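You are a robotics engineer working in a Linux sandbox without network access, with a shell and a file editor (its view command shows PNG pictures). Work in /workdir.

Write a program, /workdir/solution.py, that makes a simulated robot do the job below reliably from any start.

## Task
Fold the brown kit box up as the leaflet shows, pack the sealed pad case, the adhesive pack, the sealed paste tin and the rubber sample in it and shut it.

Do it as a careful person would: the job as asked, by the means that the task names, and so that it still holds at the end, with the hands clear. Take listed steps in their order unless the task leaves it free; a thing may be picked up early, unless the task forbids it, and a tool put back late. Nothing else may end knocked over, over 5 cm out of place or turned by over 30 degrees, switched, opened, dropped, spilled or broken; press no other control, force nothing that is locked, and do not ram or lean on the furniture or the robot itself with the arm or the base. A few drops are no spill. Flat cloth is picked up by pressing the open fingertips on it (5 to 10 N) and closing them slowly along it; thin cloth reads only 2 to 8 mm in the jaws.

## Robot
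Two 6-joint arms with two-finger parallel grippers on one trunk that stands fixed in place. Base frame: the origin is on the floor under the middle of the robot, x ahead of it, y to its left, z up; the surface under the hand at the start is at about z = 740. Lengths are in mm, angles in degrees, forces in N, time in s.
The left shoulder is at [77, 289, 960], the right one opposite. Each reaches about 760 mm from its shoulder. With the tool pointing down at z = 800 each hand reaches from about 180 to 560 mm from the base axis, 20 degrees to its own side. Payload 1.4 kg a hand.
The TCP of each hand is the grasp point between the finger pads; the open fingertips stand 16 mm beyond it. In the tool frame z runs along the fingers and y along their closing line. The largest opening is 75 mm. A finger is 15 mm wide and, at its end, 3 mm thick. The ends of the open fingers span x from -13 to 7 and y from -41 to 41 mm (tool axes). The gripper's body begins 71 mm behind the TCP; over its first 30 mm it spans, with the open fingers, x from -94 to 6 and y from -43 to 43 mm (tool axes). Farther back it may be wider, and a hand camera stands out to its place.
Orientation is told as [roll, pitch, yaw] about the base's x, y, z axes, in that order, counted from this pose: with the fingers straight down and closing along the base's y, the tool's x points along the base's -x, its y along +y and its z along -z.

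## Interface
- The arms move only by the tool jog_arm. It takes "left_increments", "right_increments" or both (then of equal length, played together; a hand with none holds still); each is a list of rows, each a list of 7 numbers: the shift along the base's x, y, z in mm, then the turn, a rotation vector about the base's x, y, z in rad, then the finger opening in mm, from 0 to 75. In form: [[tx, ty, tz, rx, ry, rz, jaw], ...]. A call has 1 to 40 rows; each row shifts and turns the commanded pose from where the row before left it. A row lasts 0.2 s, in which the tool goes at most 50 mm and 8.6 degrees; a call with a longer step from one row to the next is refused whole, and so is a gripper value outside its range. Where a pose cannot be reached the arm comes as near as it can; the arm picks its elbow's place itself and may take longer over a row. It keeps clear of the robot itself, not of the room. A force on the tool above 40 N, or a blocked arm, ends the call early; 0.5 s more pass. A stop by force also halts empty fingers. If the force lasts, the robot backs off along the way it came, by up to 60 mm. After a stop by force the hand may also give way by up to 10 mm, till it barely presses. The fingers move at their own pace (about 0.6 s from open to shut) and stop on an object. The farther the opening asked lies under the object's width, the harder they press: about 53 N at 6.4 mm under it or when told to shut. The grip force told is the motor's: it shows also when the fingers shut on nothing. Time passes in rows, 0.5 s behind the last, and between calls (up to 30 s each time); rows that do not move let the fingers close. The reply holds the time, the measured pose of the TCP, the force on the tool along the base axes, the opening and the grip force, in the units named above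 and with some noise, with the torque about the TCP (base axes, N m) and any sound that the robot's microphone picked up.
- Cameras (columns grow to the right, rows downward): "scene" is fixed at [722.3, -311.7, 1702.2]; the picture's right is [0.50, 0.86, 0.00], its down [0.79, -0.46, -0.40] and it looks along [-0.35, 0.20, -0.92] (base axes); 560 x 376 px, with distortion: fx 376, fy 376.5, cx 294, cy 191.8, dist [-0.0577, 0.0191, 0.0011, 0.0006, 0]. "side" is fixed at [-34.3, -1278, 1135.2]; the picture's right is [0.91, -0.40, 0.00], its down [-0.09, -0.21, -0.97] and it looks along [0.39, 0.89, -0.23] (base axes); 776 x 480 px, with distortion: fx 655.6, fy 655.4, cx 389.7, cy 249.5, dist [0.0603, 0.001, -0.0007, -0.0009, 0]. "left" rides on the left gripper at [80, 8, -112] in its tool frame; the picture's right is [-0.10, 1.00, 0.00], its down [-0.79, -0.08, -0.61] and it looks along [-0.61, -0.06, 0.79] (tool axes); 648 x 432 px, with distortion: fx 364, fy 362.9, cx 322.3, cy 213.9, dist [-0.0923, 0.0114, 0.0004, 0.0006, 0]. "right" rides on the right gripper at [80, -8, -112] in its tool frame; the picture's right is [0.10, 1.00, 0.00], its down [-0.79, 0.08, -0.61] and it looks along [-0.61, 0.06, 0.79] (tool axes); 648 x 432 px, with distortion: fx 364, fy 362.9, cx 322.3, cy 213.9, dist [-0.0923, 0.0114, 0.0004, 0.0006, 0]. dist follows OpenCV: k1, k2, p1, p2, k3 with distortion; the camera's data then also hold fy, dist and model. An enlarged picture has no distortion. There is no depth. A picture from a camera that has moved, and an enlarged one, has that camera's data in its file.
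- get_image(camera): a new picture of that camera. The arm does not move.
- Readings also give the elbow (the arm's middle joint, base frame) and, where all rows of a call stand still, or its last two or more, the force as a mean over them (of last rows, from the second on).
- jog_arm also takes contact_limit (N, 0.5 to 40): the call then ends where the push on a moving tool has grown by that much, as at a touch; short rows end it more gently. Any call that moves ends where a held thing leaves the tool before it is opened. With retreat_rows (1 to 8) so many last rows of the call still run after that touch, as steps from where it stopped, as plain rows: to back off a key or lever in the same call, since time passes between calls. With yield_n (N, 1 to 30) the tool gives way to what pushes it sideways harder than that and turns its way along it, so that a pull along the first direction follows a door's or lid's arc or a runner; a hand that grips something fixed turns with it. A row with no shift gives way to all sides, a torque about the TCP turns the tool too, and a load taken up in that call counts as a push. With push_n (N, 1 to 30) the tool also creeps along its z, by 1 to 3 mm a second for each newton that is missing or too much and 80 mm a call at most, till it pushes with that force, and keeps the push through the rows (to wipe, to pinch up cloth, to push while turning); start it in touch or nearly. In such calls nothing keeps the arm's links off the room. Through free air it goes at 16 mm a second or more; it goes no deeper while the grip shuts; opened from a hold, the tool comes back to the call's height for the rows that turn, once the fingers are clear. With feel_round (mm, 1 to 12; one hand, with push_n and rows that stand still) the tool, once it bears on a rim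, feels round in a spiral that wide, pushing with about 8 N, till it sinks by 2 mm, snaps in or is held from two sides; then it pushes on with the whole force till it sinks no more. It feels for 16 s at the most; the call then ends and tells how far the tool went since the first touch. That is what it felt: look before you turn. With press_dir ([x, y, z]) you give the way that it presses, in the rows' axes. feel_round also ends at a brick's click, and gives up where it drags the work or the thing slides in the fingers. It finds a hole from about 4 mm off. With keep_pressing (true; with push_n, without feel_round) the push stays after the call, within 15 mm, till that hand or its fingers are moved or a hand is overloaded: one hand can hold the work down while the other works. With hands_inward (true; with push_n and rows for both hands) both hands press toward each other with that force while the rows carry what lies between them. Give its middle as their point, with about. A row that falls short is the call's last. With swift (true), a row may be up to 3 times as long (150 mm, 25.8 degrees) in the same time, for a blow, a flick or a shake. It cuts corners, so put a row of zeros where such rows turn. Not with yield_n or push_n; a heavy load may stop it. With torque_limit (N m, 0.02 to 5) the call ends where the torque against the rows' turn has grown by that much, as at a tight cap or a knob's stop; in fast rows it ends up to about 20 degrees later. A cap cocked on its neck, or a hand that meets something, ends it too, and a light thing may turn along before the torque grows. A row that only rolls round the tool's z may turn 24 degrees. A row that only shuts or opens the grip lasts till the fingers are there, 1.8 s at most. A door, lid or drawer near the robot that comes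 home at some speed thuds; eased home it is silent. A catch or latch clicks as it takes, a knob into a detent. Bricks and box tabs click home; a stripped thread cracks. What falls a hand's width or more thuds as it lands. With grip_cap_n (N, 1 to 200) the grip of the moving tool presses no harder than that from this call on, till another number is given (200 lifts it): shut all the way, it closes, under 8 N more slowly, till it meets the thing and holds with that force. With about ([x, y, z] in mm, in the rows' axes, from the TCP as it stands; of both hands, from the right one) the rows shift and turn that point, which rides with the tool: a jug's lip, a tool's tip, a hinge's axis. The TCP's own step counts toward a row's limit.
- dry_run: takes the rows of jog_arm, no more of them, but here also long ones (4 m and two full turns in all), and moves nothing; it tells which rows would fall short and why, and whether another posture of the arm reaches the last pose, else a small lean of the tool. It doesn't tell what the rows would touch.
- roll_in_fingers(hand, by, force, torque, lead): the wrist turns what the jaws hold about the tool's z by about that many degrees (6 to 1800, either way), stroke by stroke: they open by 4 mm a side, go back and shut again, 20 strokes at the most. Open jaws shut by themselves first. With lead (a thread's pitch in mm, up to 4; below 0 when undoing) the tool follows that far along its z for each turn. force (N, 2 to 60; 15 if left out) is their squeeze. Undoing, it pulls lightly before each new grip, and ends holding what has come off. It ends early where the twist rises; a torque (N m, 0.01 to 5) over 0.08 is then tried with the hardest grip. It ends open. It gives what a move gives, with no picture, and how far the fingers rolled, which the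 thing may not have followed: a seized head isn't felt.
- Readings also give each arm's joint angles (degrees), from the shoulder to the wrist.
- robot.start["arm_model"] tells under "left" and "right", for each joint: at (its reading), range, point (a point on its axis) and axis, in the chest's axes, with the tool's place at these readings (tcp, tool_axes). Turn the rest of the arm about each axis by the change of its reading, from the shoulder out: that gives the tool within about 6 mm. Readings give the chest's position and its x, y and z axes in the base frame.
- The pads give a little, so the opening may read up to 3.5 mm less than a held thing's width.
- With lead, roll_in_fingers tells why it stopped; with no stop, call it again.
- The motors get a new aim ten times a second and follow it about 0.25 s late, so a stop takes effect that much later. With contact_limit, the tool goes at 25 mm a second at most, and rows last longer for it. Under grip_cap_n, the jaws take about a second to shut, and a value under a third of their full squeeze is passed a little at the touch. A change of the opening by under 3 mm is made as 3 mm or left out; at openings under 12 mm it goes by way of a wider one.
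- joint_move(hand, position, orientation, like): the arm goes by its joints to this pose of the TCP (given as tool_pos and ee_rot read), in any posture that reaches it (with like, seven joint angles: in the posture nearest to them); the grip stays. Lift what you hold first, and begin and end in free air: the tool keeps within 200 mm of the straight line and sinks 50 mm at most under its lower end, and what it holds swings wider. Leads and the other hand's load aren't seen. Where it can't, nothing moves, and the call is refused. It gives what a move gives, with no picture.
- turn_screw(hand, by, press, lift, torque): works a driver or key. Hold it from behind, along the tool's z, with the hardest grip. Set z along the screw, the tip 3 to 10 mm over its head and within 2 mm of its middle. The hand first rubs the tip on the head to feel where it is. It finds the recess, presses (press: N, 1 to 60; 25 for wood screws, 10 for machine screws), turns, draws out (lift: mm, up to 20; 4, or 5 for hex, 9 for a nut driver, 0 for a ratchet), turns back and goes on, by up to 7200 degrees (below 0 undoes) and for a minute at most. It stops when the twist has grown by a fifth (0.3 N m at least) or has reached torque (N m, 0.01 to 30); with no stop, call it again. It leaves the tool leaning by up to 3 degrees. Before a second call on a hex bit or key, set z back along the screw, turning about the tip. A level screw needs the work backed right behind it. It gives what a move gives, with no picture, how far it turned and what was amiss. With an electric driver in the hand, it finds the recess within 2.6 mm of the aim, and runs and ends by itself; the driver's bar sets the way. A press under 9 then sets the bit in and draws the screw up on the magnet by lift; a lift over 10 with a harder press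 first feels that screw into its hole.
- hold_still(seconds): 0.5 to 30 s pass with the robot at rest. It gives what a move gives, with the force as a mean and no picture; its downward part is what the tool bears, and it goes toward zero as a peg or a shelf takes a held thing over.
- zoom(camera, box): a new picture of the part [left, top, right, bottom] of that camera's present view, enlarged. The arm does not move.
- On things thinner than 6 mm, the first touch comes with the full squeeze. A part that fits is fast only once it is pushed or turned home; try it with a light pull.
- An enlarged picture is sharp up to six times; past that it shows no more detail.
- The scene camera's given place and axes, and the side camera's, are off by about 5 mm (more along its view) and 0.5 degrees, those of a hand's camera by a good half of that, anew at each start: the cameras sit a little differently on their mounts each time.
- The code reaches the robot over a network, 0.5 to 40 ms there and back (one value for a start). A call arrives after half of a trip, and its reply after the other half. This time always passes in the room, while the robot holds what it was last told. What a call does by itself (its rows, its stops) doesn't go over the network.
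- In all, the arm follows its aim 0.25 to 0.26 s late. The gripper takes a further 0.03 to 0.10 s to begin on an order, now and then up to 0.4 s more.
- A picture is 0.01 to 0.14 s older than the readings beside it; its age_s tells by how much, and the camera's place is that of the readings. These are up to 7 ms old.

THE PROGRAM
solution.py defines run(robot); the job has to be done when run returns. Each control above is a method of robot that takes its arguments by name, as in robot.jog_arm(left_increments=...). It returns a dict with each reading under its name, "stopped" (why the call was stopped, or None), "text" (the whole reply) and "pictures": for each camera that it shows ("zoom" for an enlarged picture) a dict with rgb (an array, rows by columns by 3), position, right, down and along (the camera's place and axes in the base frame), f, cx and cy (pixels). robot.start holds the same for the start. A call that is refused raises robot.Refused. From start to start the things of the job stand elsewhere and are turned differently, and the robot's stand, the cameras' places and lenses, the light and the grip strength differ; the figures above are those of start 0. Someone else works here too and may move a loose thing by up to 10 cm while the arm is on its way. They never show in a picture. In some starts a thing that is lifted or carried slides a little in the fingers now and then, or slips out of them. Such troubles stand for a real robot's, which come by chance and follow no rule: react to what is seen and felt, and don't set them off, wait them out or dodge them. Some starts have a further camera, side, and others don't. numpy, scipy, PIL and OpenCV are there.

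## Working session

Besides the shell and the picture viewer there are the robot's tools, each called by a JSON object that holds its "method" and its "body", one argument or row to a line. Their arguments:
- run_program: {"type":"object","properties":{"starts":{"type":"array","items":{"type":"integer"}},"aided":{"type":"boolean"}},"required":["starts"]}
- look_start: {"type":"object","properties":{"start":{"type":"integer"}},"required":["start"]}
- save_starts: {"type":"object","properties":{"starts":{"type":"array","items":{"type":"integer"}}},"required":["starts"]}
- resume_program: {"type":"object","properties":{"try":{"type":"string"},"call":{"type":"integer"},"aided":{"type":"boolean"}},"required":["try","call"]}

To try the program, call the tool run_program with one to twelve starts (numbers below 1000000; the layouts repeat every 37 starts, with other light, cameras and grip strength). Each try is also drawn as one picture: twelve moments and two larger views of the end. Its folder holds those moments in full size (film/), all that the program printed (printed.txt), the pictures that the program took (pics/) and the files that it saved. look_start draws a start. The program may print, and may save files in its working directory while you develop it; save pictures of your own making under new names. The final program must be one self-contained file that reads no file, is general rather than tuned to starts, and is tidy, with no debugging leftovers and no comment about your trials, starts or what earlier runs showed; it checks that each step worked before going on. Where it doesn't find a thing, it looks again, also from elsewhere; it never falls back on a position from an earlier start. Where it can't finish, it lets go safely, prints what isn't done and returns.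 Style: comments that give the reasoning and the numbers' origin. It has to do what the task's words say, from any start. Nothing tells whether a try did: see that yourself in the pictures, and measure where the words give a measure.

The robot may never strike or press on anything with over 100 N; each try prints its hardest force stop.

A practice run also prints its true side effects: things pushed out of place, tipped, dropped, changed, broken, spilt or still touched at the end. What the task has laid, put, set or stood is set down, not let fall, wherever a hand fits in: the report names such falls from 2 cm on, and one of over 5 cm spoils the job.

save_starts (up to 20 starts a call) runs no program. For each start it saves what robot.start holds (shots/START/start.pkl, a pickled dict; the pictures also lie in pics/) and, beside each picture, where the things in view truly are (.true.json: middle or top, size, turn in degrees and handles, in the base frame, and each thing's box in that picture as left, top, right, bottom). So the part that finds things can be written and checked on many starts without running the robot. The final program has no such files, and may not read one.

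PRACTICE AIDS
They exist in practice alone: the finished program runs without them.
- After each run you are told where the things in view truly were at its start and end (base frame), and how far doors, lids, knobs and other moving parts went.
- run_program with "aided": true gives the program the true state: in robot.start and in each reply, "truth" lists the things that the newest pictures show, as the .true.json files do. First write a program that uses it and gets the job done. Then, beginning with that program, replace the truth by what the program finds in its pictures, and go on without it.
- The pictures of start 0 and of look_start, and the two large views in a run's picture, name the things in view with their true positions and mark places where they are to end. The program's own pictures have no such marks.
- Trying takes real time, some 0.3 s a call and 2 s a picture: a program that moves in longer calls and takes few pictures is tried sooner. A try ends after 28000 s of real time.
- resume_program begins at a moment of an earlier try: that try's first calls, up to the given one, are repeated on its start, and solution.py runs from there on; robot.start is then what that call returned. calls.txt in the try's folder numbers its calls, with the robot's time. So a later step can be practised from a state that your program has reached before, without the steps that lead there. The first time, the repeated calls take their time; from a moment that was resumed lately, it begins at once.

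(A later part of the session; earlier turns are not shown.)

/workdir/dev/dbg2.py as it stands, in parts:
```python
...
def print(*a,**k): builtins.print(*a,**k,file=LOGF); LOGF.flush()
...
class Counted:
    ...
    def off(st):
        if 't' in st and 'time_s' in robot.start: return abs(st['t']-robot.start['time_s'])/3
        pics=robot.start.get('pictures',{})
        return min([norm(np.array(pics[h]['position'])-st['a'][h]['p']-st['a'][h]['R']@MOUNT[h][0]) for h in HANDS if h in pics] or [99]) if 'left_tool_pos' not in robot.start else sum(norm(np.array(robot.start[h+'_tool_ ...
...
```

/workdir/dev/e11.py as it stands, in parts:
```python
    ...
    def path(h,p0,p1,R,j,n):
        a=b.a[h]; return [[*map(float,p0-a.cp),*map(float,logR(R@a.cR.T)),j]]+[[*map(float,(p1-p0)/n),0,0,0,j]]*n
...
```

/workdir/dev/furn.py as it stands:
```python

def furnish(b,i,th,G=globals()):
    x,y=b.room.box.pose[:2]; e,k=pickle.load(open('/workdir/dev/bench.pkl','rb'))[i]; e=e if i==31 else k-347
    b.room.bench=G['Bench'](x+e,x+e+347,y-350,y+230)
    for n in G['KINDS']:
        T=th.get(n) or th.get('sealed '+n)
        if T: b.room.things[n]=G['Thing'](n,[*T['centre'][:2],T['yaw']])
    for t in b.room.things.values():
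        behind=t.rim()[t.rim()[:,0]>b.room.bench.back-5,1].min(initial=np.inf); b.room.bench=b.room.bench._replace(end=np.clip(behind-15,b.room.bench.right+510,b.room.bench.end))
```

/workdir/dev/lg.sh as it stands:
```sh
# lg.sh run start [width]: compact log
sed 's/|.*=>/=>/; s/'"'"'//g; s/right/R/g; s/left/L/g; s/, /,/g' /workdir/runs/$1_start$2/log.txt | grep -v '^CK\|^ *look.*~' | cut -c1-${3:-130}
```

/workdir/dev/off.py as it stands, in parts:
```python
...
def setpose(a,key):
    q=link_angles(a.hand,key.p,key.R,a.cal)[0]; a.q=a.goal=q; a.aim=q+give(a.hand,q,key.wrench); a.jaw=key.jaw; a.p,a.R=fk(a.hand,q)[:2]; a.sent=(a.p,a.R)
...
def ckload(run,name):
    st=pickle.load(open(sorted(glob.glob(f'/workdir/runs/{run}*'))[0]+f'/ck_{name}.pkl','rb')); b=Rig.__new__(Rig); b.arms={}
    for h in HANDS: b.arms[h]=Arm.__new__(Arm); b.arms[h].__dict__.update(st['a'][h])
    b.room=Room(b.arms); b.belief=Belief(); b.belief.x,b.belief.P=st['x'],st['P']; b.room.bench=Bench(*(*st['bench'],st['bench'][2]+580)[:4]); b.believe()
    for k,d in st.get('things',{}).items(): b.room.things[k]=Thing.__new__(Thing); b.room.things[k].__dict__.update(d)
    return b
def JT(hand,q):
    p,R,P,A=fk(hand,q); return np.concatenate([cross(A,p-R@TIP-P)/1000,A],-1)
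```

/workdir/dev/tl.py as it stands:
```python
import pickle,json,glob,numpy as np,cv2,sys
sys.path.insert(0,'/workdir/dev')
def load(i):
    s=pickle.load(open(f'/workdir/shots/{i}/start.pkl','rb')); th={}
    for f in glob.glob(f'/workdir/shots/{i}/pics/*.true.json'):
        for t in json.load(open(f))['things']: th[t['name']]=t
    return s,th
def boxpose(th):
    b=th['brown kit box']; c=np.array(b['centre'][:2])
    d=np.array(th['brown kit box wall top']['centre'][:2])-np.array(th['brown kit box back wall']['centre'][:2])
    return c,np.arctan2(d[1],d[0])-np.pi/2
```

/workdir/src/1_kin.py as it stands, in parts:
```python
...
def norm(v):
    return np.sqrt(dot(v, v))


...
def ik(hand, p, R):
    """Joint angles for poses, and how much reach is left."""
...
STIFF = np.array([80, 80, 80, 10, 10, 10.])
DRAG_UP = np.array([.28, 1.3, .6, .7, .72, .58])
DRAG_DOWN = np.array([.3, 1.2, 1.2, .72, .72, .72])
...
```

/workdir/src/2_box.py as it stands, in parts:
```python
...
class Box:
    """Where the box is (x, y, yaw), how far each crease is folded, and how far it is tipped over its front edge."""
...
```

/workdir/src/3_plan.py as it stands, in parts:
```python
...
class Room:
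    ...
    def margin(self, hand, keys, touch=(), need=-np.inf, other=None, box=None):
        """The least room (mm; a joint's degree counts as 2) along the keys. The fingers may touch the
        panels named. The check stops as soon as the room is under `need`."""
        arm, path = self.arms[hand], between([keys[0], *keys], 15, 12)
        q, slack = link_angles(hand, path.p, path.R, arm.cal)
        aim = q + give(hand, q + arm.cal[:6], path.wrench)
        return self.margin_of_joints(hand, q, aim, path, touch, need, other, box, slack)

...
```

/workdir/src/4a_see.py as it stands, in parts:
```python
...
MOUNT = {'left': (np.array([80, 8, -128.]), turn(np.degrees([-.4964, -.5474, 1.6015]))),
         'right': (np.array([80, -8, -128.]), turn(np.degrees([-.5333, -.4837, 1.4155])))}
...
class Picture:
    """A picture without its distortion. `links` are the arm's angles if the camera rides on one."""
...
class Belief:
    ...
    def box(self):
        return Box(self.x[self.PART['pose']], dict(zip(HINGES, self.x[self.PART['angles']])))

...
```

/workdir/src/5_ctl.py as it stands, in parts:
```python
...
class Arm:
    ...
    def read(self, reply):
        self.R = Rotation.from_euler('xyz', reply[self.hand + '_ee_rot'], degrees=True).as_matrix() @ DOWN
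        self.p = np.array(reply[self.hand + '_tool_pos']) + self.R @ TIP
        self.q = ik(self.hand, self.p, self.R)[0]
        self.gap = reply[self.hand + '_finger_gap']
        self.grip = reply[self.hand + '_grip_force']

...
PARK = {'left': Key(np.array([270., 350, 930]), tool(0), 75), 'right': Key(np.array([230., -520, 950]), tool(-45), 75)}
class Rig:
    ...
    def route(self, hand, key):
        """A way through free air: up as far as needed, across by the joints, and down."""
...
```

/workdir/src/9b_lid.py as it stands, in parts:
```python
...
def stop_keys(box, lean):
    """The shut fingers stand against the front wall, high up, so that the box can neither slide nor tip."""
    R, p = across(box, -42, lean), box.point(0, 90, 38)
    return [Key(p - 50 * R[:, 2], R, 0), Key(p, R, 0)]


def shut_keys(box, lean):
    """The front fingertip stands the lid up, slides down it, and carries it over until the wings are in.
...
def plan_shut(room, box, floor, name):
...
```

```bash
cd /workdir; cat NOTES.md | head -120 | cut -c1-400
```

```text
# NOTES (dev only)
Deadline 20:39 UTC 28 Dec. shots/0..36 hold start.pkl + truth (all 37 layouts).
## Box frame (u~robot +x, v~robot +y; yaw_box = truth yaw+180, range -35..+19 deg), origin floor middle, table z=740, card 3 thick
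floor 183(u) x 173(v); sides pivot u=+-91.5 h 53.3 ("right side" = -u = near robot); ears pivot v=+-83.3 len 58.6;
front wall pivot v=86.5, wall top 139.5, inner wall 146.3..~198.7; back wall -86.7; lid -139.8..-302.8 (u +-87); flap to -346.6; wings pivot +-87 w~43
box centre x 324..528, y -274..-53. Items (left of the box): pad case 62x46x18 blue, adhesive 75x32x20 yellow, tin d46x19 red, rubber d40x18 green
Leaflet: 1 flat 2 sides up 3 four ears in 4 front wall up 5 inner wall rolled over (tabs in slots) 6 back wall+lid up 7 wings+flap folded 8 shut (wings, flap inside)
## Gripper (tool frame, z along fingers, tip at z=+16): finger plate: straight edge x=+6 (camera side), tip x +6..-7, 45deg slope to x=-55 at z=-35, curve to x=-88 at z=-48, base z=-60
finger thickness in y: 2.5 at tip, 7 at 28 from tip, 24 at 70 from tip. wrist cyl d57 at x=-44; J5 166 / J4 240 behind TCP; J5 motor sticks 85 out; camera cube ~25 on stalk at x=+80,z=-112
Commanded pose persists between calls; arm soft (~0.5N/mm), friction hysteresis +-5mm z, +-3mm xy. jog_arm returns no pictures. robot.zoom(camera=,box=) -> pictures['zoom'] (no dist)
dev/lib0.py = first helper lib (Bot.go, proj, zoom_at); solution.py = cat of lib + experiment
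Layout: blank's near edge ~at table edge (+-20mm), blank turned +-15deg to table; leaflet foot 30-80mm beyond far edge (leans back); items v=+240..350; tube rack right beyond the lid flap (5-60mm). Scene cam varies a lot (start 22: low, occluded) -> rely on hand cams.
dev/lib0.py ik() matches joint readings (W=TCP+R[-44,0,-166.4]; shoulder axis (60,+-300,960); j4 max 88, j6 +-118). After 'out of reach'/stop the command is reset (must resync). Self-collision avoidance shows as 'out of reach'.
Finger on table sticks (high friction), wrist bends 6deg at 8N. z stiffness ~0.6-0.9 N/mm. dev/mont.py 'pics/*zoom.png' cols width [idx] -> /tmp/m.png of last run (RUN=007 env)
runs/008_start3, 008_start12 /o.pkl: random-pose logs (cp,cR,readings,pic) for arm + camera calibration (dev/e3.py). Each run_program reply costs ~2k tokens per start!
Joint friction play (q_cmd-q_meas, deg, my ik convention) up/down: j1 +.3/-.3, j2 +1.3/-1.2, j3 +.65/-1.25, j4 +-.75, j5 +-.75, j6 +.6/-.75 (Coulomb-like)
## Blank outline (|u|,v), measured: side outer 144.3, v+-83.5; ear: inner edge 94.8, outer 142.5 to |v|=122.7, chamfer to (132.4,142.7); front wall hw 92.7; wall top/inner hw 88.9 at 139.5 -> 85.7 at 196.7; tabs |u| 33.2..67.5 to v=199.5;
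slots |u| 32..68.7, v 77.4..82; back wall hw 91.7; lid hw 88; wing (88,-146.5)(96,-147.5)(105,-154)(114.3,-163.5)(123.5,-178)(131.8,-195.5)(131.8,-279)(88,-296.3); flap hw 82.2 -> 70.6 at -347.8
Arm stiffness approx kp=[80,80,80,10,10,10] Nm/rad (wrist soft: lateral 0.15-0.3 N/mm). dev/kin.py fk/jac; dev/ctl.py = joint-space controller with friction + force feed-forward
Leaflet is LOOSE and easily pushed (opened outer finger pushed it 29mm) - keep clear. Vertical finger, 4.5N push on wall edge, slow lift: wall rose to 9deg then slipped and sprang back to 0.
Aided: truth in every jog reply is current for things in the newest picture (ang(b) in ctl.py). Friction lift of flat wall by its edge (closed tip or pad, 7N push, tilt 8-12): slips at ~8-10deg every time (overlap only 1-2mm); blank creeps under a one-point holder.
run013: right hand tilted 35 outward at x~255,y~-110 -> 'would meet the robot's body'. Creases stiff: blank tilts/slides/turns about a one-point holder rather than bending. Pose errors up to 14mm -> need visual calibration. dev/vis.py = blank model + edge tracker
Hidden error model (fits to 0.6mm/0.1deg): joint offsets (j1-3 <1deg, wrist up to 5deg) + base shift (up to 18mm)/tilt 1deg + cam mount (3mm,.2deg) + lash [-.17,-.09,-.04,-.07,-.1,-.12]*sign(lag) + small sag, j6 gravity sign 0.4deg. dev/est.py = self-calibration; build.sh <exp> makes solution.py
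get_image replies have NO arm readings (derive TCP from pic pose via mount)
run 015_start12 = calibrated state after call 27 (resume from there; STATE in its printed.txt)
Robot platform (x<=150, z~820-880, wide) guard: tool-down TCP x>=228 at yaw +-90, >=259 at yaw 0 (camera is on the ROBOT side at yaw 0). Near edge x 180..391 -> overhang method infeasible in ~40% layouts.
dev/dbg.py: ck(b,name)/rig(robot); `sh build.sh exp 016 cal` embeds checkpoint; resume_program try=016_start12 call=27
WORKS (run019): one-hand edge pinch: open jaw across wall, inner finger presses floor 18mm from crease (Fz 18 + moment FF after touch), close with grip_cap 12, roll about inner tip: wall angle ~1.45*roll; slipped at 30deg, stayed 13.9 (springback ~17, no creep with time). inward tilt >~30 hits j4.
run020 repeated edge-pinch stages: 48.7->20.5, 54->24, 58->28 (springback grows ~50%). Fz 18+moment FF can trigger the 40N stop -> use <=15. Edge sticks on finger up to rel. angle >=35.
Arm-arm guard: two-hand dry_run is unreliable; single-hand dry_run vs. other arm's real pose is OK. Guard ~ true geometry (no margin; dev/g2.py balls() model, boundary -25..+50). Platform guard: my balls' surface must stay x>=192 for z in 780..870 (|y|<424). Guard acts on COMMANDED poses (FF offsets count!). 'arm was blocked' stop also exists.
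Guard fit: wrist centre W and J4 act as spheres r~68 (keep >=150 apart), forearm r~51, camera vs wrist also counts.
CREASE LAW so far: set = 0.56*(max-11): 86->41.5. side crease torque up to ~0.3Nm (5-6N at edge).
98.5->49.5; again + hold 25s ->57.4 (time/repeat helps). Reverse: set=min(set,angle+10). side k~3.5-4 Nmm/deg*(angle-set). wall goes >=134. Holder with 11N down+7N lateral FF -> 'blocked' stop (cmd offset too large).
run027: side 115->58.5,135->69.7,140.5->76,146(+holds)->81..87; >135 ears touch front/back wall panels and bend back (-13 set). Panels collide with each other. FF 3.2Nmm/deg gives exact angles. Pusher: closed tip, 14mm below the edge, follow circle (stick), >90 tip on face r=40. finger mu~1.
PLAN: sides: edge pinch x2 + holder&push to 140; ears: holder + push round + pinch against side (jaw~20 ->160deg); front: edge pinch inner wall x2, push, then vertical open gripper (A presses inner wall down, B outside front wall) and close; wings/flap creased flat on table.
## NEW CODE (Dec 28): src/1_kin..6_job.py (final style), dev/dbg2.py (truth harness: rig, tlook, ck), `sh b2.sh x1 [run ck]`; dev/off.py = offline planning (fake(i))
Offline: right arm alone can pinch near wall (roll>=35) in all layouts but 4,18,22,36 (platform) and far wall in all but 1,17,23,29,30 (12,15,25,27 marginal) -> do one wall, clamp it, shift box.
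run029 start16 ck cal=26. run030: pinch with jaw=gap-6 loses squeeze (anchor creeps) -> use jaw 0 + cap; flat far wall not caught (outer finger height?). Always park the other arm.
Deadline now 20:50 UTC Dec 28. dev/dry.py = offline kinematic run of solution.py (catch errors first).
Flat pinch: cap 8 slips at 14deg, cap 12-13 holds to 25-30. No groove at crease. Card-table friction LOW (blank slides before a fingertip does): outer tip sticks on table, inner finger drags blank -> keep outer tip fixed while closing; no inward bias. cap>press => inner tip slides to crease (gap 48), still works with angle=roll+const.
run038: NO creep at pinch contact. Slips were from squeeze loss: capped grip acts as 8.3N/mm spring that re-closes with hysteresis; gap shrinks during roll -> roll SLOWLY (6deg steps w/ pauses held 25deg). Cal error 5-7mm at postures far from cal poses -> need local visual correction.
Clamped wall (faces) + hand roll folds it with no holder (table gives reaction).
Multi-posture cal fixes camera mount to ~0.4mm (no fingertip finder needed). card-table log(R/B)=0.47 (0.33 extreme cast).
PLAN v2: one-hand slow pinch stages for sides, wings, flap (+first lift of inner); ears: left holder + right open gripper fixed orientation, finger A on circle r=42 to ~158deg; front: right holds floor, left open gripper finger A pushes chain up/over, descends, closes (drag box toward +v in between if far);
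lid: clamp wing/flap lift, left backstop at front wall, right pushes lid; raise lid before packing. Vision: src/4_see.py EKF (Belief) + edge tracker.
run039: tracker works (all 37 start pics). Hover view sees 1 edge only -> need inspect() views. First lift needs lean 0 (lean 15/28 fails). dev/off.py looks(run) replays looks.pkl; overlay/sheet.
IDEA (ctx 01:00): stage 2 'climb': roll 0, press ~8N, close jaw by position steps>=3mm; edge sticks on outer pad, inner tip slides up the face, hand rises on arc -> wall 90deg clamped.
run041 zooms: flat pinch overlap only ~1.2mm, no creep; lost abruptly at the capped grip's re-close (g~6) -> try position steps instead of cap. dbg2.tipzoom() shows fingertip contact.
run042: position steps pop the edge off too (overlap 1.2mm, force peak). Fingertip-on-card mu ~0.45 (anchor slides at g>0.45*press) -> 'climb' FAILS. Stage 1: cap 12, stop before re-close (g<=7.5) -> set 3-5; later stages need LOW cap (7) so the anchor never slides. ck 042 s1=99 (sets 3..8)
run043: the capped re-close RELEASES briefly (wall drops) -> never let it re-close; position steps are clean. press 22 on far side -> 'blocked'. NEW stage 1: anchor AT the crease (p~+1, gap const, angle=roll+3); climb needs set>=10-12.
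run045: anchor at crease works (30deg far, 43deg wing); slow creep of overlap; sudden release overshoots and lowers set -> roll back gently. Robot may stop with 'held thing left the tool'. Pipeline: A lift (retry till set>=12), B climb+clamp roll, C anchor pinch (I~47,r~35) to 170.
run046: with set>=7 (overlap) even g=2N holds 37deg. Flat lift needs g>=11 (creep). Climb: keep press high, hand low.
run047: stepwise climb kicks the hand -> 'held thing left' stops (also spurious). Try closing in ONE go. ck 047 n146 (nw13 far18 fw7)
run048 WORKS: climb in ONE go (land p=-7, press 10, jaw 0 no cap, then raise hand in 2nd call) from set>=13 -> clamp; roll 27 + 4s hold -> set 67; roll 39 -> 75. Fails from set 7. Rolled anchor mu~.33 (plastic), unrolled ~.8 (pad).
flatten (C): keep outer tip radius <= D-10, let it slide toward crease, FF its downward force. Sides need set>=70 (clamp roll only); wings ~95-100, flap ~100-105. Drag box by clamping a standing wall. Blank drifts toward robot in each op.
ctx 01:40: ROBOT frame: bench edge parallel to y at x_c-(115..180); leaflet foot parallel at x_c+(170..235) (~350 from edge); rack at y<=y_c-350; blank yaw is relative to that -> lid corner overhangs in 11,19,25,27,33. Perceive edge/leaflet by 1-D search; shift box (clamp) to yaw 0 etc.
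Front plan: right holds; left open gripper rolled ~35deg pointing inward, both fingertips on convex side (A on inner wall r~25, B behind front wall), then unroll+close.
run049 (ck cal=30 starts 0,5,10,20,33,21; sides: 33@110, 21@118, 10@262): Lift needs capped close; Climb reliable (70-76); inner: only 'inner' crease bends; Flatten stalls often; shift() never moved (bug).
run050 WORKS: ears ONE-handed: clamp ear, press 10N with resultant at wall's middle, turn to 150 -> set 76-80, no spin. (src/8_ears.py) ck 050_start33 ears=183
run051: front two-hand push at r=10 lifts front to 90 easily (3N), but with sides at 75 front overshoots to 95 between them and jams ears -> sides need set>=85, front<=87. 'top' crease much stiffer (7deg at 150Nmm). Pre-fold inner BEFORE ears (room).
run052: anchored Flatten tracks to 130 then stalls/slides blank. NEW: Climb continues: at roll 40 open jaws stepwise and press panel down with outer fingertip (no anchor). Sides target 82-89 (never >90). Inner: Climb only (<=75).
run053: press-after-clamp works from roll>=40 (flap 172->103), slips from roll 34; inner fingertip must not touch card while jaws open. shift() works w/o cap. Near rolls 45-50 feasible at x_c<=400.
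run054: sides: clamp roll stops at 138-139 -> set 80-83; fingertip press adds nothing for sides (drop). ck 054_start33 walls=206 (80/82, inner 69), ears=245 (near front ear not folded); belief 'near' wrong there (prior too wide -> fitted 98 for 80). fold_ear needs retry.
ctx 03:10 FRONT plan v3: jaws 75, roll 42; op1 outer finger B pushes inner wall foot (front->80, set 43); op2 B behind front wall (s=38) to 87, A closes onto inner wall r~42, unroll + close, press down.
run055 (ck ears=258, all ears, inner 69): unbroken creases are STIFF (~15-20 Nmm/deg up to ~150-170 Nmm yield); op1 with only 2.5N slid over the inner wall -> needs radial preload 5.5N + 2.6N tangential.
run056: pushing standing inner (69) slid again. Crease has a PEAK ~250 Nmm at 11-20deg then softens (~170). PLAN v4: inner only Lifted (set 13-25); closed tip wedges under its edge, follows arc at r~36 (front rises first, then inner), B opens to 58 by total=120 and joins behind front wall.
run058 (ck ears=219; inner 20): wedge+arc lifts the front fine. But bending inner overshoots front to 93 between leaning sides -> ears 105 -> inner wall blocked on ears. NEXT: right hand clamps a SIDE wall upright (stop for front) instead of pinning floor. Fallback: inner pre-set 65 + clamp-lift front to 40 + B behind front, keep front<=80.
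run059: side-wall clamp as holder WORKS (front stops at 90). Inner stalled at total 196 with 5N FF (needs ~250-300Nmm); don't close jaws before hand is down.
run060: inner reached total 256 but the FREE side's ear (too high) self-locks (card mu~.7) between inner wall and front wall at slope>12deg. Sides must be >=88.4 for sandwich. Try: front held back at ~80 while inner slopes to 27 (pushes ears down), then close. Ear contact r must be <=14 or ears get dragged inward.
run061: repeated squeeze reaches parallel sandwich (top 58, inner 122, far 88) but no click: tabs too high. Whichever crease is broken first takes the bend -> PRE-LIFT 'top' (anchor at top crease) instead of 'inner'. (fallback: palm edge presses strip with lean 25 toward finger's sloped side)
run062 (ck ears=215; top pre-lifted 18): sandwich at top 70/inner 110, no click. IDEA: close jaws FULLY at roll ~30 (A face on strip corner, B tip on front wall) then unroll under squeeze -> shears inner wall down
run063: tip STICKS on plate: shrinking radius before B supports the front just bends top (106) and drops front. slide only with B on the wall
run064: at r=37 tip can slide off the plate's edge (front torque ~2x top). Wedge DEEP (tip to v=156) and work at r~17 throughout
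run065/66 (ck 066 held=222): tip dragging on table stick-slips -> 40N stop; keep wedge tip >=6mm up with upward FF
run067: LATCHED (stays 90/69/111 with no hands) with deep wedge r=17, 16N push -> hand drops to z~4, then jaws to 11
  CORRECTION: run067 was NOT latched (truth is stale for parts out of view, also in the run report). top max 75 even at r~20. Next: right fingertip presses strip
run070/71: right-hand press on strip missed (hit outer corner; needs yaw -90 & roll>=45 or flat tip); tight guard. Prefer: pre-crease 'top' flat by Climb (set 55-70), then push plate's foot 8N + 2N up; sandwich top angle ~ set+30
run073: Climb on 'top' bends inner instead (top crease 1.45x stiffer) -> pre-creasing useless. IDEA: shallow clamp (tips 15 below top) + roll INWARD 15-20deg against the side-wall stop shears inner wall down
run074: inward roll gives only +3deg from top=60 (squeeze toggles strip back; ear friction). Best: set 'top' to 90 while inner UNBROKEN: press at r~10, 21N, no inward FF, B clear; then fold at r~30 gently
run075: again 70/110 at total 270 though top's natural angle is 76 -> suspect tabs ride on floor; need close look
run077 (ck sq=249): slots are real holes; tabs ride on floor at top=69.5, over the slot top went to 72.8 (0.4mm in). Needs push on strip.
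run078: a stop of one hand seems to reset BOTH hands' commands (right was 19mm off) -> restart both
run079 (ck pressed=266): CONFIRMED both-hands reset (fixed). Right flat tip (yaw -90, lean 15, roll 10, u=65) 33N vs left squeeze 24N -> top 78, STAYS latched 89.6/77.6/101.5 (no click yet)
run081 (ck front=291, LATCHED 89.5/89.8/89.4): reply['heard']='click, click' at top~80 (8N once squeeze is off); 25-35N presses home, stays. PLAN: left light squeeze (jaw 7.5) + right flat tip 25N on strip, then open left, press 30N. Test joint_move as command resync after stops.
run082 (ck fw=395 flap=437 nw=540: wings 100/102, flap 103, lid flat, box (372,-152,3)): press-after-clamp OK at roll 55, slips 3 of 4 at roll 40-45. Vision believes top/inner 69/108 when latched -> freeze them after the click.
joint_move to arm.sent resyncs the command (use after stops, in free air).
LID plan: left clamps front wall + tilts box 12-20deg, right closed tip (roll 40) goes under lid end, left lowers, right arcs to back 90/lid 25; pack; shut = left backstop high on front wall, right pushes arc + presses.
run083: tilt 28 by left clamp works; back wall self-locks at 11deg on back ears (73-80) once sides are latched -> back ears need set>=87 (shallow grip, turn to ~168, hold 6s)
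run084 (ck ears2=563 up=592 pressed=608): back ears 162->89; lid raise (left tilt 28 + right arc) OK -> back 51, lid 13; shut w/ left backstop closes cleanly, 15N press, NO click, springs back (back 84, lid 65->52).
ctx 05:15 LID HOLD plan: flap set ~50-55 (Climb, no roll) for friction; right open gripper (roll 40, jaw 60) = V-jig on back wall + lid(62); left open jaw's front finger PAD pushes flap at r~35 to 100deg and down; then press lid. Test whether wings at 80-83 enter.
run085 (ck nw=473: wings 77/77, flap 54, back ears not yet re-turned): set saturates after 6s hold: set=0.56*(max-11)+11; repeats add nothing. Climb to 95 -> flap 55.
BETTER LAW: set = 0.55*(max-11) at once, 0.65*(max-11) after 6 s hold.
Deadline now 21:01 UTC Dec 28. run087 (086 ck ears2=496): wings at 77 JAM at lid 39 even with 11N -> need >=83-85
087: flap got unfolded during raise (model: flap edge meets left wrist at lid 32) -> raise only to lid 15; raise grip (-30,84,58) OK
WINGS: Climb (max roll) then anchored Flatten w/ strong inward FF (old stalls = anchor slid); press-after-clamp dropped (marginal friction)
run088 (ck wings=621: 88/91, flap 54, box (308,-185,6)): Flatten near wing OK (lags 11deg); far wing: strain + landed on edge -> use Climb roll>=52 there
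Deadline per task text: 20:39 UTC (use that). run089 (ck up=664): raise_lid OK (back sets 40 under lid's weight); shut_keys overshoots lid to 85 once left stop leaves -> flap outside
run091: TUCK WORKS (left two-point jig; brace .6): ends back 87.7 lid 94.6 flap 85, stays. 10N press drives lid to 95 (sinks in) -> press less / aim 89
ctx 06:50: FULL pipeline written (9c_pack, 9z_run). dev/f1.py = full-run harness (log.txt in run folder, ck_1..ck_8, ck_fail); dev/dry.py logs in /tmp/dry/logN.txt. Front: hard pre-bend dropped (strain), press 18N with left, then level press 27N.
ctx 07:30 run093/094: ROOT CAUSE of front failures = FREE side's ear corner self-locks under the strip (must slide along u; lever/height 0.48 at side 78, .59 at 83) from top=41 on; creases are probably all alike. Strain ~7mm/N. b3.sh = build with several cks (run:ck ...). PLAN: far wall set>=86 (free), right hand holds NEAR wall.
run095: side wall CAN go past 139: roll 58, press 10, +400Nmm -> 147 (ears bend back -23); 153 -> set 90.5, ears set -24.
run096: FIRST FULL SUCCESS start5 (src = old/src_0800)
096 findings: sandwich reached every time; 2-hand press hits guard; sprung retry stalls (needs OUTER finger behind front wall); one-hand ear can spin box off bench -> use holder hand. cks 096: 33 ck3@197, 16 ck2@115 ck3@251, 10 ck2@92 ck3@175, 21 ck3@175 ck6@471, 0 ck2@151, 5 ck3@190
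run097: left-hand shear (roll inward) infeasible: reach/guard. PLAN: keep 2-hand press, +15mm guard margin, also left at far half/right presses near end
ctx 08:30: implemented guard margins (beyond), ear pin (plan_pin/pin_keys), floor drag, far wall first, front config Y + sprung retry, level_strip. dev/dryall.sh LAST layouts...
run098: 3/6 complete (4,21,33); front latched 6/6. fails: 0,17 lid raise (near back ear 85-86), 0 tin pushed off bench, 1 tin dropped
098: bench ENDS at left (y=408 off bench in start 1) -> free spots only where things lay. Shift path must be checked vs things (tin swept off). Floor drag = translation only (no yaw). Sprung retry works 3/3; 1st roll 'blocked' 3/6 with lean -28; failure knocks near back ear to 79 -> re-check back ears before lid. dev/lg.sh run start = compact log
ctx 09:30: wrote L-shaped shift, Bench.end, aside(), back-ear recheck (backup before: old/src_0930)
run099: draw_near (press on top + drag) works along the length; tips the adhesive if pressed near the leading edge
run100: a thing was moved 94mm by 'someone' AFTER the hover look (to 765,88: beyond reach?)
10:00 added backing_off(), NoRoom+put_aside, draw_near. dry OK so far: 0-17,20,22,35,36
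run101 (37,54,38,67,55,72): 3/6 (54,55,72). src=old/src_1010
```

```bash
cd /workdir; cat > /tmp/a.py <<'E'
exec(open('/workdir/dev/off.py').read())
def pose_of(run,n,h):
    j=json.load(open(glob.glob(f'/workdir/runs/{run}/pics/*{n}_{h}.json')[0])); ax=Rotation.from_matrix(np.stack([j['right'],j['down'],j['along']],1)).as_matrix()
    R=ax@MOUNT[h][1].T; return np.array(j['position'])-R@MOUNT[h][0],R
def ghost(h,q):
    Ji=np.linalg.inv(JT(h,q)); tau=np.radians(np.maximum(DRAG_UP,DRAG_DOWN))*STIFF
    return max(norm((Ji@(tau*np.array(s)))[:3]) for s in product((1,-1),repeat=6))
import sys
for run,h in (('101_start72','right'),('101_start38','left')):
  for f in sorted(glob.glob(f'/workdir/runs/{run}/pics/*_{h}.json')):
    n=os.path.basename(f).split('_')[0]
    if not 190<int(n)<300: continue
    p,R=pose_of(run,n,h); q,s=ik(h,p,R); print(run,n,p,q,round(s),round(ghost(h,q)))
E
python3 /tmp/a.py
```

```text
101_start72 197 [ 314.2 -275.4  827.3] [ -5.2  -2.4 140.8  36.3   1.6 104.2] 286 14
101_start72 209 [ 379.2 -270.2  849. ] [  8.9  32.2  91.8  64.1 -10.2  16.6] 115 17
101_start72 212 [389.6 -26.9 824.2] [ 41.9  43.   76.7  54.9   1.4 -28.2] 76 20
101_start72 222 [ 427.1 -151.9  840.9] [20.2 28.4 96.5 47.2 -8.1 61.4] 129 16
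101_start72 224 [369.3 -89.8 922.1] [ 34.9  24.5  83.1  71.1 -14.3  72.6] 92 18
101_start72 227 [ 347.  -142.8  822. ] [ 32.   22.7 110.   42.9   2.3 -36.8] 172 15
101_start72 236 [ 391.1 -263.8  828.5] [ 12.8  15.5 119.2  35.6   0.4 -63.3] 203 14
101_start72 244 [566.2 -65.  821.7] [ 19.7  69.5  29.6  75.4   2.8 106.7] 5 74
101_start72 259 [ 473.2 -190.2  896.8] [ 9.8 36.9 70.8 66.2  2.2 44.6] 63 22
101_start72 267 [569.4 -65.2 830.9] [ 19.6  68.4  29.7  75.1   2.7 106.3] 5 73
101_start72 282 [ 479.1 -100.9  878.4] [24.  43.6 62.8 69.8 -9.8 80.5] 47 25
101_start72 285 [ 323.2 -209.8  822.5] [ 25.7   9.8 127.4  38.2   2.  -63.8] 234 14
101_start72 287 [ 360.8 -245.   924.3] [ 16.8  14.   97.9  69.7   1.  -58.9] 133 16
101_start72 295 [580.7 -61.5 836.6] [ 19.5  69.4  26.9  74.5   2.6 106.6] 3 89
101_start38 194 [ 371.6 -102.3  821.8] [ 46.2  43.9  79.3  35.4  -6.4 -48.8] 82 19
101_start38 232 [ 417.9 -109.2  821.6] [ 42.8  53.2  62.5  42.9  -8.2 -45.7] 46 25
101_start38 277 [ 378.  -107.3  810. ] [ 51.8  33.6 124.  -27.9  13.1 -90.5] 221 14
```

```bash
cd /workdir; env | grep -i 'thread\|omp'; nproc; python3 -c "
import numpy as np, cv2; print(np.__version__, cv2.getNumThreads())
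import scipy; print(scipy.__version__)"; cat dev/dry.py dev/dryall.sh; sh dev/lg.sh 101 37 200 | tail -12
```

```text
2
2.3.5 2
1.16.1
# runs solution.py against a purely kinematic stand-in:  dry.py [layouts]
import runpy,numpy as np,sys,os,time
os.makedirs('/tmp/dry',exist_ok=True); os.chdir('/tmp/dry')
G=runpy.run_path('/workdir/solution.py')['run'].__globals__
exec(open('/workdir/dev/tl.py').read())
exec(open('/workdir/dev/furn.py').read())
class Fake:
    Refused=KeyboardInterrupt
    def __init__(s): s.start={}; s.b=None; s.t=0; s.w=2.2
    def rep(s):
        d={'stopped':None,'time_s':s.t}
        for h,a in s.b.arms.items():
            p,R=G['fk'](h,a.goal)[:2]; d[h+'_tool_pos']=p-R@G['TIP']; d[h+'_ee_rot']=G['Rotation'].from_matrix(R@G['DOWN'].T).as_euler('xyz',degrees=True); d[h+'_finger_gap']=(a.jaw+3*(a.jaw<7)) if a.jaw else s.w; d[h+'_grip_force']=0
            d[h+'_contact_force']=[0,0,0]; d[h+'_joint angles']=[0]*7
        s.b.clicks+=1
        return d
    def jog_arm(s,**k): s.t+=.5+.2*max(len(v) for n,v in k.items() if 'incr' in n); return s.rep()
    def joint_move(s,**k): return s.rep()
    def hold_still(s,seconds): s.t+=seconds; return s.rep()
def look(b,cam,*a):
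    b.belief.P*=1e-6; b.believe(); return G['Fit'](0,0,0,1.,np.full(15,20),np.full(15,20))
rig0=G['rig']
def rig(r):
    if G['CK']: b=rig0(r)
    else:
        s,th=load(LAYOUT); c,y=boxpose(th); r.start=s; b=G['Rig'](G['Counted'](r,0)); b.belief.moved(0,[*c,G['wrap'](np.degrees(y))]); b.believe(); furnish(b,LAYOUT,th,G); f.b=b; b.extra={'done':1}
        for h in G['HANDS']: b.travel(h,G['PARK'][h])
    f.b=b; return b
c0=G['carry']
def carry(b,thing,sure,hand,tilt,width,*a):
    f.w=width
    try: return c0(b,thing,sure,hand,tilt,width,*a)
    finally: f.w=2.2
def attempt(b,step):
    for i in range(3):
        try: return step(b)
        except G['NoRoom'] as e: err=e; print('[put_aside]',end=' '); G['put_aside'](b)
        except G['Trouble'] as e: return e
    return err
G.update(rig=rig,carry=carry,attempt=attempt,hinges=lambda b,now=False:dict(b.room.box.angles),ck=lambda b,n:None,zoom_at=lambda *a:None,dump=lambda:None,spot=lambda b,p,names=():set(names)&set(b.room.things),tthing=lambda b,n:0)
G['LAST']=int(os.environ.get('LAST',9)); G['Rig'].look=look; G['Rig'].picture=G['Rig'].glance=lambda *a:None
lw=G['Lift'].work
def work(s,b): lw(s,b); b.belief.folded(s.name,15,3)
G['Lift'].work=work
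for LAYOUT in map(int,sys.argv[1:] or [16]):
    G['LOGF']=open('log%d.txt'%LAYOUT,'w'); print(LAYOUT,end=' '); t=time.time(); f=Fake(); G['run'](f); print('   cpu %.0f sim %.0f'%(time.time()-t,f.t),flush=True)
# dryall.sh LAST layouts...   two processes; summary in /tmp/dry/out{0,1}.txt
cd /workdir; L=$1; shift; A=""; B=""; i=0
for x in "$@"; do if [ $((i%2)) = 0 ]; then A="$A $x"; else B="$B $x"; fi; i=$((i+1)); done
export OMP_NUM_THREADS=1 OPENBLAS_NUM_THREADS=1
LAST=$L python3 dev/dry.py $A > /tmp/dry/out0.txt 2>&1 &
LAST=$L python3 dev/dry.py $B > /tmp/dry/out1.txt 2>&1
wait; cat /tmp/dry/out0.txt /tmp/dry/out1.txt | tr '\n' ' ' | sed 's/DONE [^c]*cpu/ok cpu/g; s/sim \([0-9]*\) /sim \1\n/g' | cut -c1-400
   no room at [ 290. -259.   37.] Bench(edge=np.float64(302.5739934540005),back=np.float64(649.5739934540005),R=np.float64(-529.6634650271587),end=np.float64(2.995994630155785)) {front: 89,top: 89,inn
Beginning the step anew: no room for the hands (lid)
carry adhesive pack[ 444. -117.  -43.] True L 25 32 -43 adhesive pack[473. 150. 329.] 329 n799 [ 290. -259.   37.]
    l58  =>  d 0 0 0 t1579
    true [ 444. -111.  750.  -43.] -> [468. 154. 750. -30.] hoped [473. 150. 329.]
shift [ 367. -166.  -12.] (far,0,1,0) => 90 d 71 86 -48 t1608
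tuck_lid -28 -15 n834 [ 362. -170.  -11.]
    l0 36,3,48 | r75 36,3,48 | r75 36,3,48 | r75 36,3,48 | r75 36,3,48 | r75 36,3,48 | r75 36,3,48 | Backing off. no free way for the R hand
l0 36,3,48 | l0 36,3,48 | r75 36,3,48 | r75 36,3,48 |    look 851 R 0.83 back:100/36~1 lid:78/3~1
=> 36,3,48 d 1 -1 0 t1643
== shut the lid front=90 top=89 inner=90 back=36 lid=3 flap=48 near=90 nfe=90 nbe=92 nw=99 far=90 ffe=90 fbe=92 fw=87 [ 361. -172.  -12.] [ 366. -170.  -11.]
DONE front=90 top=89 inner=90 back=34 lid=2 flap=45 near=90 nfe=90 nbe=92 nw=99 far=90 ffe=90 fbe=92 fw=87
```

```bash
cd /workdir; sh dev/lg.sh 101 67 100 | grep -v '^ *[rl][0-9]\|^ *true' | awk '{printf "%s; ", $0} END{print ""}' | sed 's/  */ /g' | cut -c1-4200
```

```text
== find the blank [521. -68. -19.] [528. -64. -18.]; shift [420. -73. -19.] (floor,0,-66,-30,0,-30,70) => nan d -62 -12 -6 t70; shift [426. -99. -24.] (floor,0,-66,20,0,20,70) => nan d -16 -18 -2 t87; Lift far (R,60,-1,40) => 11 d 2 -1 0 t110; Lift far (R,60,-1,40) => 22 d 1 -1 0 t132; Climb far (R,60,-1,59) => 87 d 2 0 0 t166; Lift near (R,0,1,34) => 12 d -1 1 0 t188; Climb near (R,0,1,22) => 64 d -2 -1 0 t218; == raise the side walls near=64 far=86 ffe=-14 fbe=-14 [443. -98. -26.] [452. -96. -26.]; Lift top (L,-50,1,22) => -0,1,0 d 1 4 0 t244; Lift top (L,-50,1,22) => -0,1,0 d 2 3 0 t266; Lift top (L,-50,1,22) => -0,1,0 d 1 2 0 t286; Lift top (L,-50,1,22) => -0,1,0 d 2 3 -1 t307; Lift top (L,-50,1,22) => -0,1,0 d 1 3 0 t328; Lift top (L,-50,1,28) => -0,5,0 d 0 2 0 t350; Lift top (L,-50,1,28) => -0,8,0 d 2 4 0 t370; Lift top (L,-50,1,28) => -0,9,0 d 1 3 0 t392; Beginning the step anew: the top panel does not stay up; Lift top (L,-50,1,28) => -0,11,0 d 2 3 0 t418; Lift top (L,-50,1,28) => -0,12,0 d 1 3 0 t440; Lift top (L,-50,1,28) => -0,14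,0 d 1 2 0 t461; ear nfe (L,-1,0) (35,-170,0,0,0) => 85,64,y0 d 0 0 0 t503; ear nbe (R,-1,30) (-35,125,0,25,-60) => 95,64,y-2 d -6 0 -2 t548; no room at [451. -65. -29.] Bench(edge=np.float64(347.6004198269436),back=np.float64(694.60041982; Beginning the step anew: no room for the hands (far front ear); carry paste tin[433. 128. -92.] True L 15 46 -25 paste tin[398. 260. -7.] -7 n334 [452. -68. -29.]; shift [435. -56. 10.] (near,0,1,0) => 63 d -13 13 39 t617; ear ffe (L,1,0) (-72,-170,0,0,0) => 75,81,y2 d -2 -3 2 t668; shift [418. -55. 0.] (near,0,1,0) => 64 d -17 -1 -12 t694; ear fbe (R,1,0) (-35,125,0,25,-60) => 92,88,y0 d 0 0 0 t746; == fold the ears in top=13 near=64 nfe=85 nbe=95 far=88 ffe=75 fbe=92 [419. -59. -0.] [428. -55. ; shift [457. -82. -0.] (near,0,1,0) => 64 d 40 -24 0 t798; cpu plan_front 330; roll_front (-55,-15) (-50,1,-30) (60,0,10,-90,18) n441 [459. -83. -0.]; => 90,76,103 d 14 -6 0 t902; Beginning the step anew: cannot make out the box (front,top,inner); shift [458. -82. -0.] (near,0,1,0) => 89 d -18 1 0 t952; cpu plan_front 491; roll_front (-55,-28) (-50,1,-30) (60,0,10,-90,18) n504 [456. -87. -1.]; => 90,89,90 d 1 -3 -1 t1032; == roll the front wall over front=90 top=95 inner=84 near=91 nfe=90 nbe=94 far=90 ffe=90 fbe=92 [458; Lift nw (R,30,1,34) => 14 d -1 0 0 t1095; Climb nw (R,30,1,28) => 67 d 1 -4 0 t1129; Flatten nw (R,30,1,30) => 93 d 4 1 0 t1163; shift [438. -81. -1.] (near,0,1,0) => 90 d -24 11 0 t1179; Lift fw (R,-30,1,40) => 10 d 1 -1 0 t1202; Lift fw (R,-30,1,40) => 23 d -1 -1 1 t1225; Climb fw (R,-30,-1,59) => 34 d -18 7 -7 t1274; Beginning the step anew: cannot make out the box (far wing); Backing off. the far wing panel was not caught; Climb fw (R,-30,-1,59) => 34 d 0 0 0 t1304; Climb fw (R,-30,-1,59) => 78 d 3 -1 -1 t1346; Climb fw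 (R,-30,-1,59) => 88 d 5 -1 0 t1376; shift [433. 5. 0.] (near,0,1,0) => 90 d 8 84 8 t1395; Lift flap (R,55,-1,40) => 10 d 0 -3 0 t1421; Lift flap (R,55,-1,40) => 25 d -1 -3 0 t1440; Climb flap (R,0,-1,2) => 53 d 7 9 0 t1467; == fold the wings and the flap front=90 top=95 inner=85 flap=53 near=90 nfe=90 nbe=94 nw=93 far=90 f; lift_lid -15 (-30,84) n803 [440. 7. -0.]; => 40,-0,53 d 2 4 0 t1519; == raise the lid front=90 top=93 inner=86 back=40 flap=53 near=90 nfe=90 nbe=94 nw=93 far=90 ffe=90 ; carry pad case[613. 204. 119.] False L 25 46 -49 pad case[482. -28. 450.] 270 n823 [442. 12. -0.]; carry adhesive pack[498. 209. 179.] False L 15 32 -1 adhesive pack[404. -28. 180.] 0 n852 [444. 12.; => d 0 0 0 t1575; carry adhesive pack[514. 205. -3.] False L 15 32 -3 adhesive pack[404. -28. -0.] 0 n866 [444. 12.; carry paste tin[393. 264. -34.] False L 15 46 -6 paste tin[484. 41. -0.] 0 n890 [444. 12. -0.]; Backing off. L hand: stopped in row 2 (L hand): the arm was blocked (hand on something outside); the; ! 906 move L: r 4 (L): the force on the tool changed by as much as was asked; th; Beginning the step anew: the paste tin is not to be seen; shift [433. 6. 0.] (near,0,1,0) => 90 d -4 18 -5 t1732; shift [437. 7. 10.] (near,0,1,0) => 90 d 5 3 10 t1773; shift [433. 5. 0.] (near,0,1,0) => 90 d -4 1 -9 t1806; Beginning the step anew: 
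```

```bash
cd /workdir; cat > /tmp/a.py <<'E'
exec(open('/workdir/dev/off.py').read())
b=ckload('101_start37','7'); room=b.room
room.box=Box([362,-170,-11],room.box.angles|dict(back=36,lid=3,flap=48)); room.things={}
setpose(b.arms['right'],PARK['right']); setpose(b.arms['left'],stop_keys(room.box,-28)[1])
print(plan_shut(room,room.box,-99,'lid'))
for i,k in enumerate(shut_keys(room.box,-15)): print(i,k.p,round(room.margin('right',[k])),sorted([(round(v),n) for n,v in room.why.items()])[:3])
k=shut_keys(room.box,-15)[0]
print(b.route('right',k)[0], room.bench)
for up in (30,60,100):
    k2=k._replace(p=k.p-up*k.R[:,2]); print(up,room.margin('right',[k2]),sorted([(round(v),n) for n,v in room.why.items()])[:3],b.route('right',k2)[0])
E
python3 /tmp/a.py; grep -n -A6 '^tuck_lid' runs/101_start37/log.txt | cut -c1-200 | head; cat > /tmp/b.py <<'E'
exec(open('/workdir/dev/off.py').read())
for run in ('101_start37','101_start54','101_start72'):
  for cam in ('left','right','scene'):
    g=[]
    for f in sorted(glob.glob(f'/workdir/runs/{run}/pics/*_{cam}.json'))[::3]:
        j=json.load(open(f)); j['rgb']=cv2.imread(f[:-4]+'png')[...,::-1]; p=Picture(cam,j); br=(p.light>np.log(80))&(p.free>0); g.append(np.percentile(p.tan[br],25) if br.any() else np.nan)
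    print(run,cam,np.round(np.array(g)*100).astype(int))
E
python3 /tmp/b.py
```

```text
((-28, -15), np.float64(-8.195922202953625))
0 [ 311.9 -427.8  823. ] -6 [(-6, 'clutter'), (19, 'flap'), (30, 'platform')]
1 [ 315.5 -409.3  846.4] -7 [(-7, 'flap'), (-6, 'lid'), (16, 'clutter')]
2 [ 343.5 -265.   929. ] -5 [(-5, 'lid'), (25, 'flap'), (45, 'far wing')]
3 [ 346.6 -249.4  849.3] -5 [(-5, 'lid'), (35, 'platform'), (41, 'flap')]
4 [ 350.2 -230.9  826.8] -6 [(-6, 'lid'), (17, 'platform'), (50, 'back')]
5 [ 346.1 -251.6  809.1] -6 [(-6, 'lid'), (2, 'platform'), (43, 'back')]
6 [ 348.3 -240.7  796. ] -5 [(-5, 'lid'), (0, 'platform'), (21, 'back')]
7 [ 349.5 -234.4  801.3] -5 [(-5, 'back'), (-5, 'lid'), (2, 'platform')]
-4.423980550738406 Bench(edge=np.float64(302.5739934540005), back=np.float64(649.5739934540005), right=np.float64(-529.6634650271587), end=np.float64(2.995994630155785))
30 4.843206144020428 [(5, 'clutter'), (39, 'flap'), (53, 'joints')] 6.343206144020428
60 19.466336977640253 [(19, 'clutter'), (37, 'joints'), (64, 'flap')] 20.428747219528947
100 16.890100612870015 [(17, 'joints'), (31, 'clutter'), (91, 'platform')] 18.390100612870015
122:tuck_lid -28 -15 n834 [ 362. -170.  -11.]
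123-    l0 36,3,48 | r75 36,3,48 | r75 36,3,48 | r75 36,3,48 | r75 36,3,48 | r75 36,3,48 | r75 36,3,48 | Backing off. no free way for the right hand
124-l0 36,3,48 | l0 36,3,48 | r75 36,3,48 | r75 36,3,48 |    look 851 right 0.83 back:100/36~1 lid:78/3~1
125-=> 36,3,48 d 1 -1 0 t1643
126-== shut the lid front=90 top=89 inner=90 back=36 lid=3 flap=48 near=90 nfe=90 nbe=92 nw=99 far=90 ffe=90 fbe=92 fw=87 [ 361. -172.  -12.] [ 366. -170.  -11.]
127-CK 8 851 t1643
128-DONE front=90 top=89 inner=90 back=34 lid=2 flap=45 near=90 nfe=90 nbe=92 nw=99 far=90 ffe=90 fbe=92 fw=87
101_start37 left [-9 -1 -6 -8 -7 -7 -7 -7 -7 -7 -8 -7 -6 -7]
101_start37 right [-5  0  1  0  1 -4 -5 -5 -6 -5 -6 -6  6 -4 -2 -5  1 -6 -6 -6 -4 -5 -6 -5 -5 -4 -5 -7 -6 -5]
101_start37 scene [-12 -11 -12 -12 -12 -12]
101_start54 left [ 1  8  4  2  3  3  3  3  2  5  2  3  3  4  3 14  3]
101_start54 right [ 7 11 11 12 10  8  8  7 11  7  7  7  8  9  7 11 10  8  7  8  7  7  7  8  7]
101_start54 scene [-4 -3 -3 -3 -3 -3 -3]
101_start72 left [-1  4  0  0  1  0  0 -2  0 -1 -1  0]
101_start72 right [ 1  4  5  2  7  1  1  1  0 11  2  2  1  1  2  0  1  3  0  1  0  0  1  2  1  1  1]
101_start72 scene [4 4 4 4 4 4]
```

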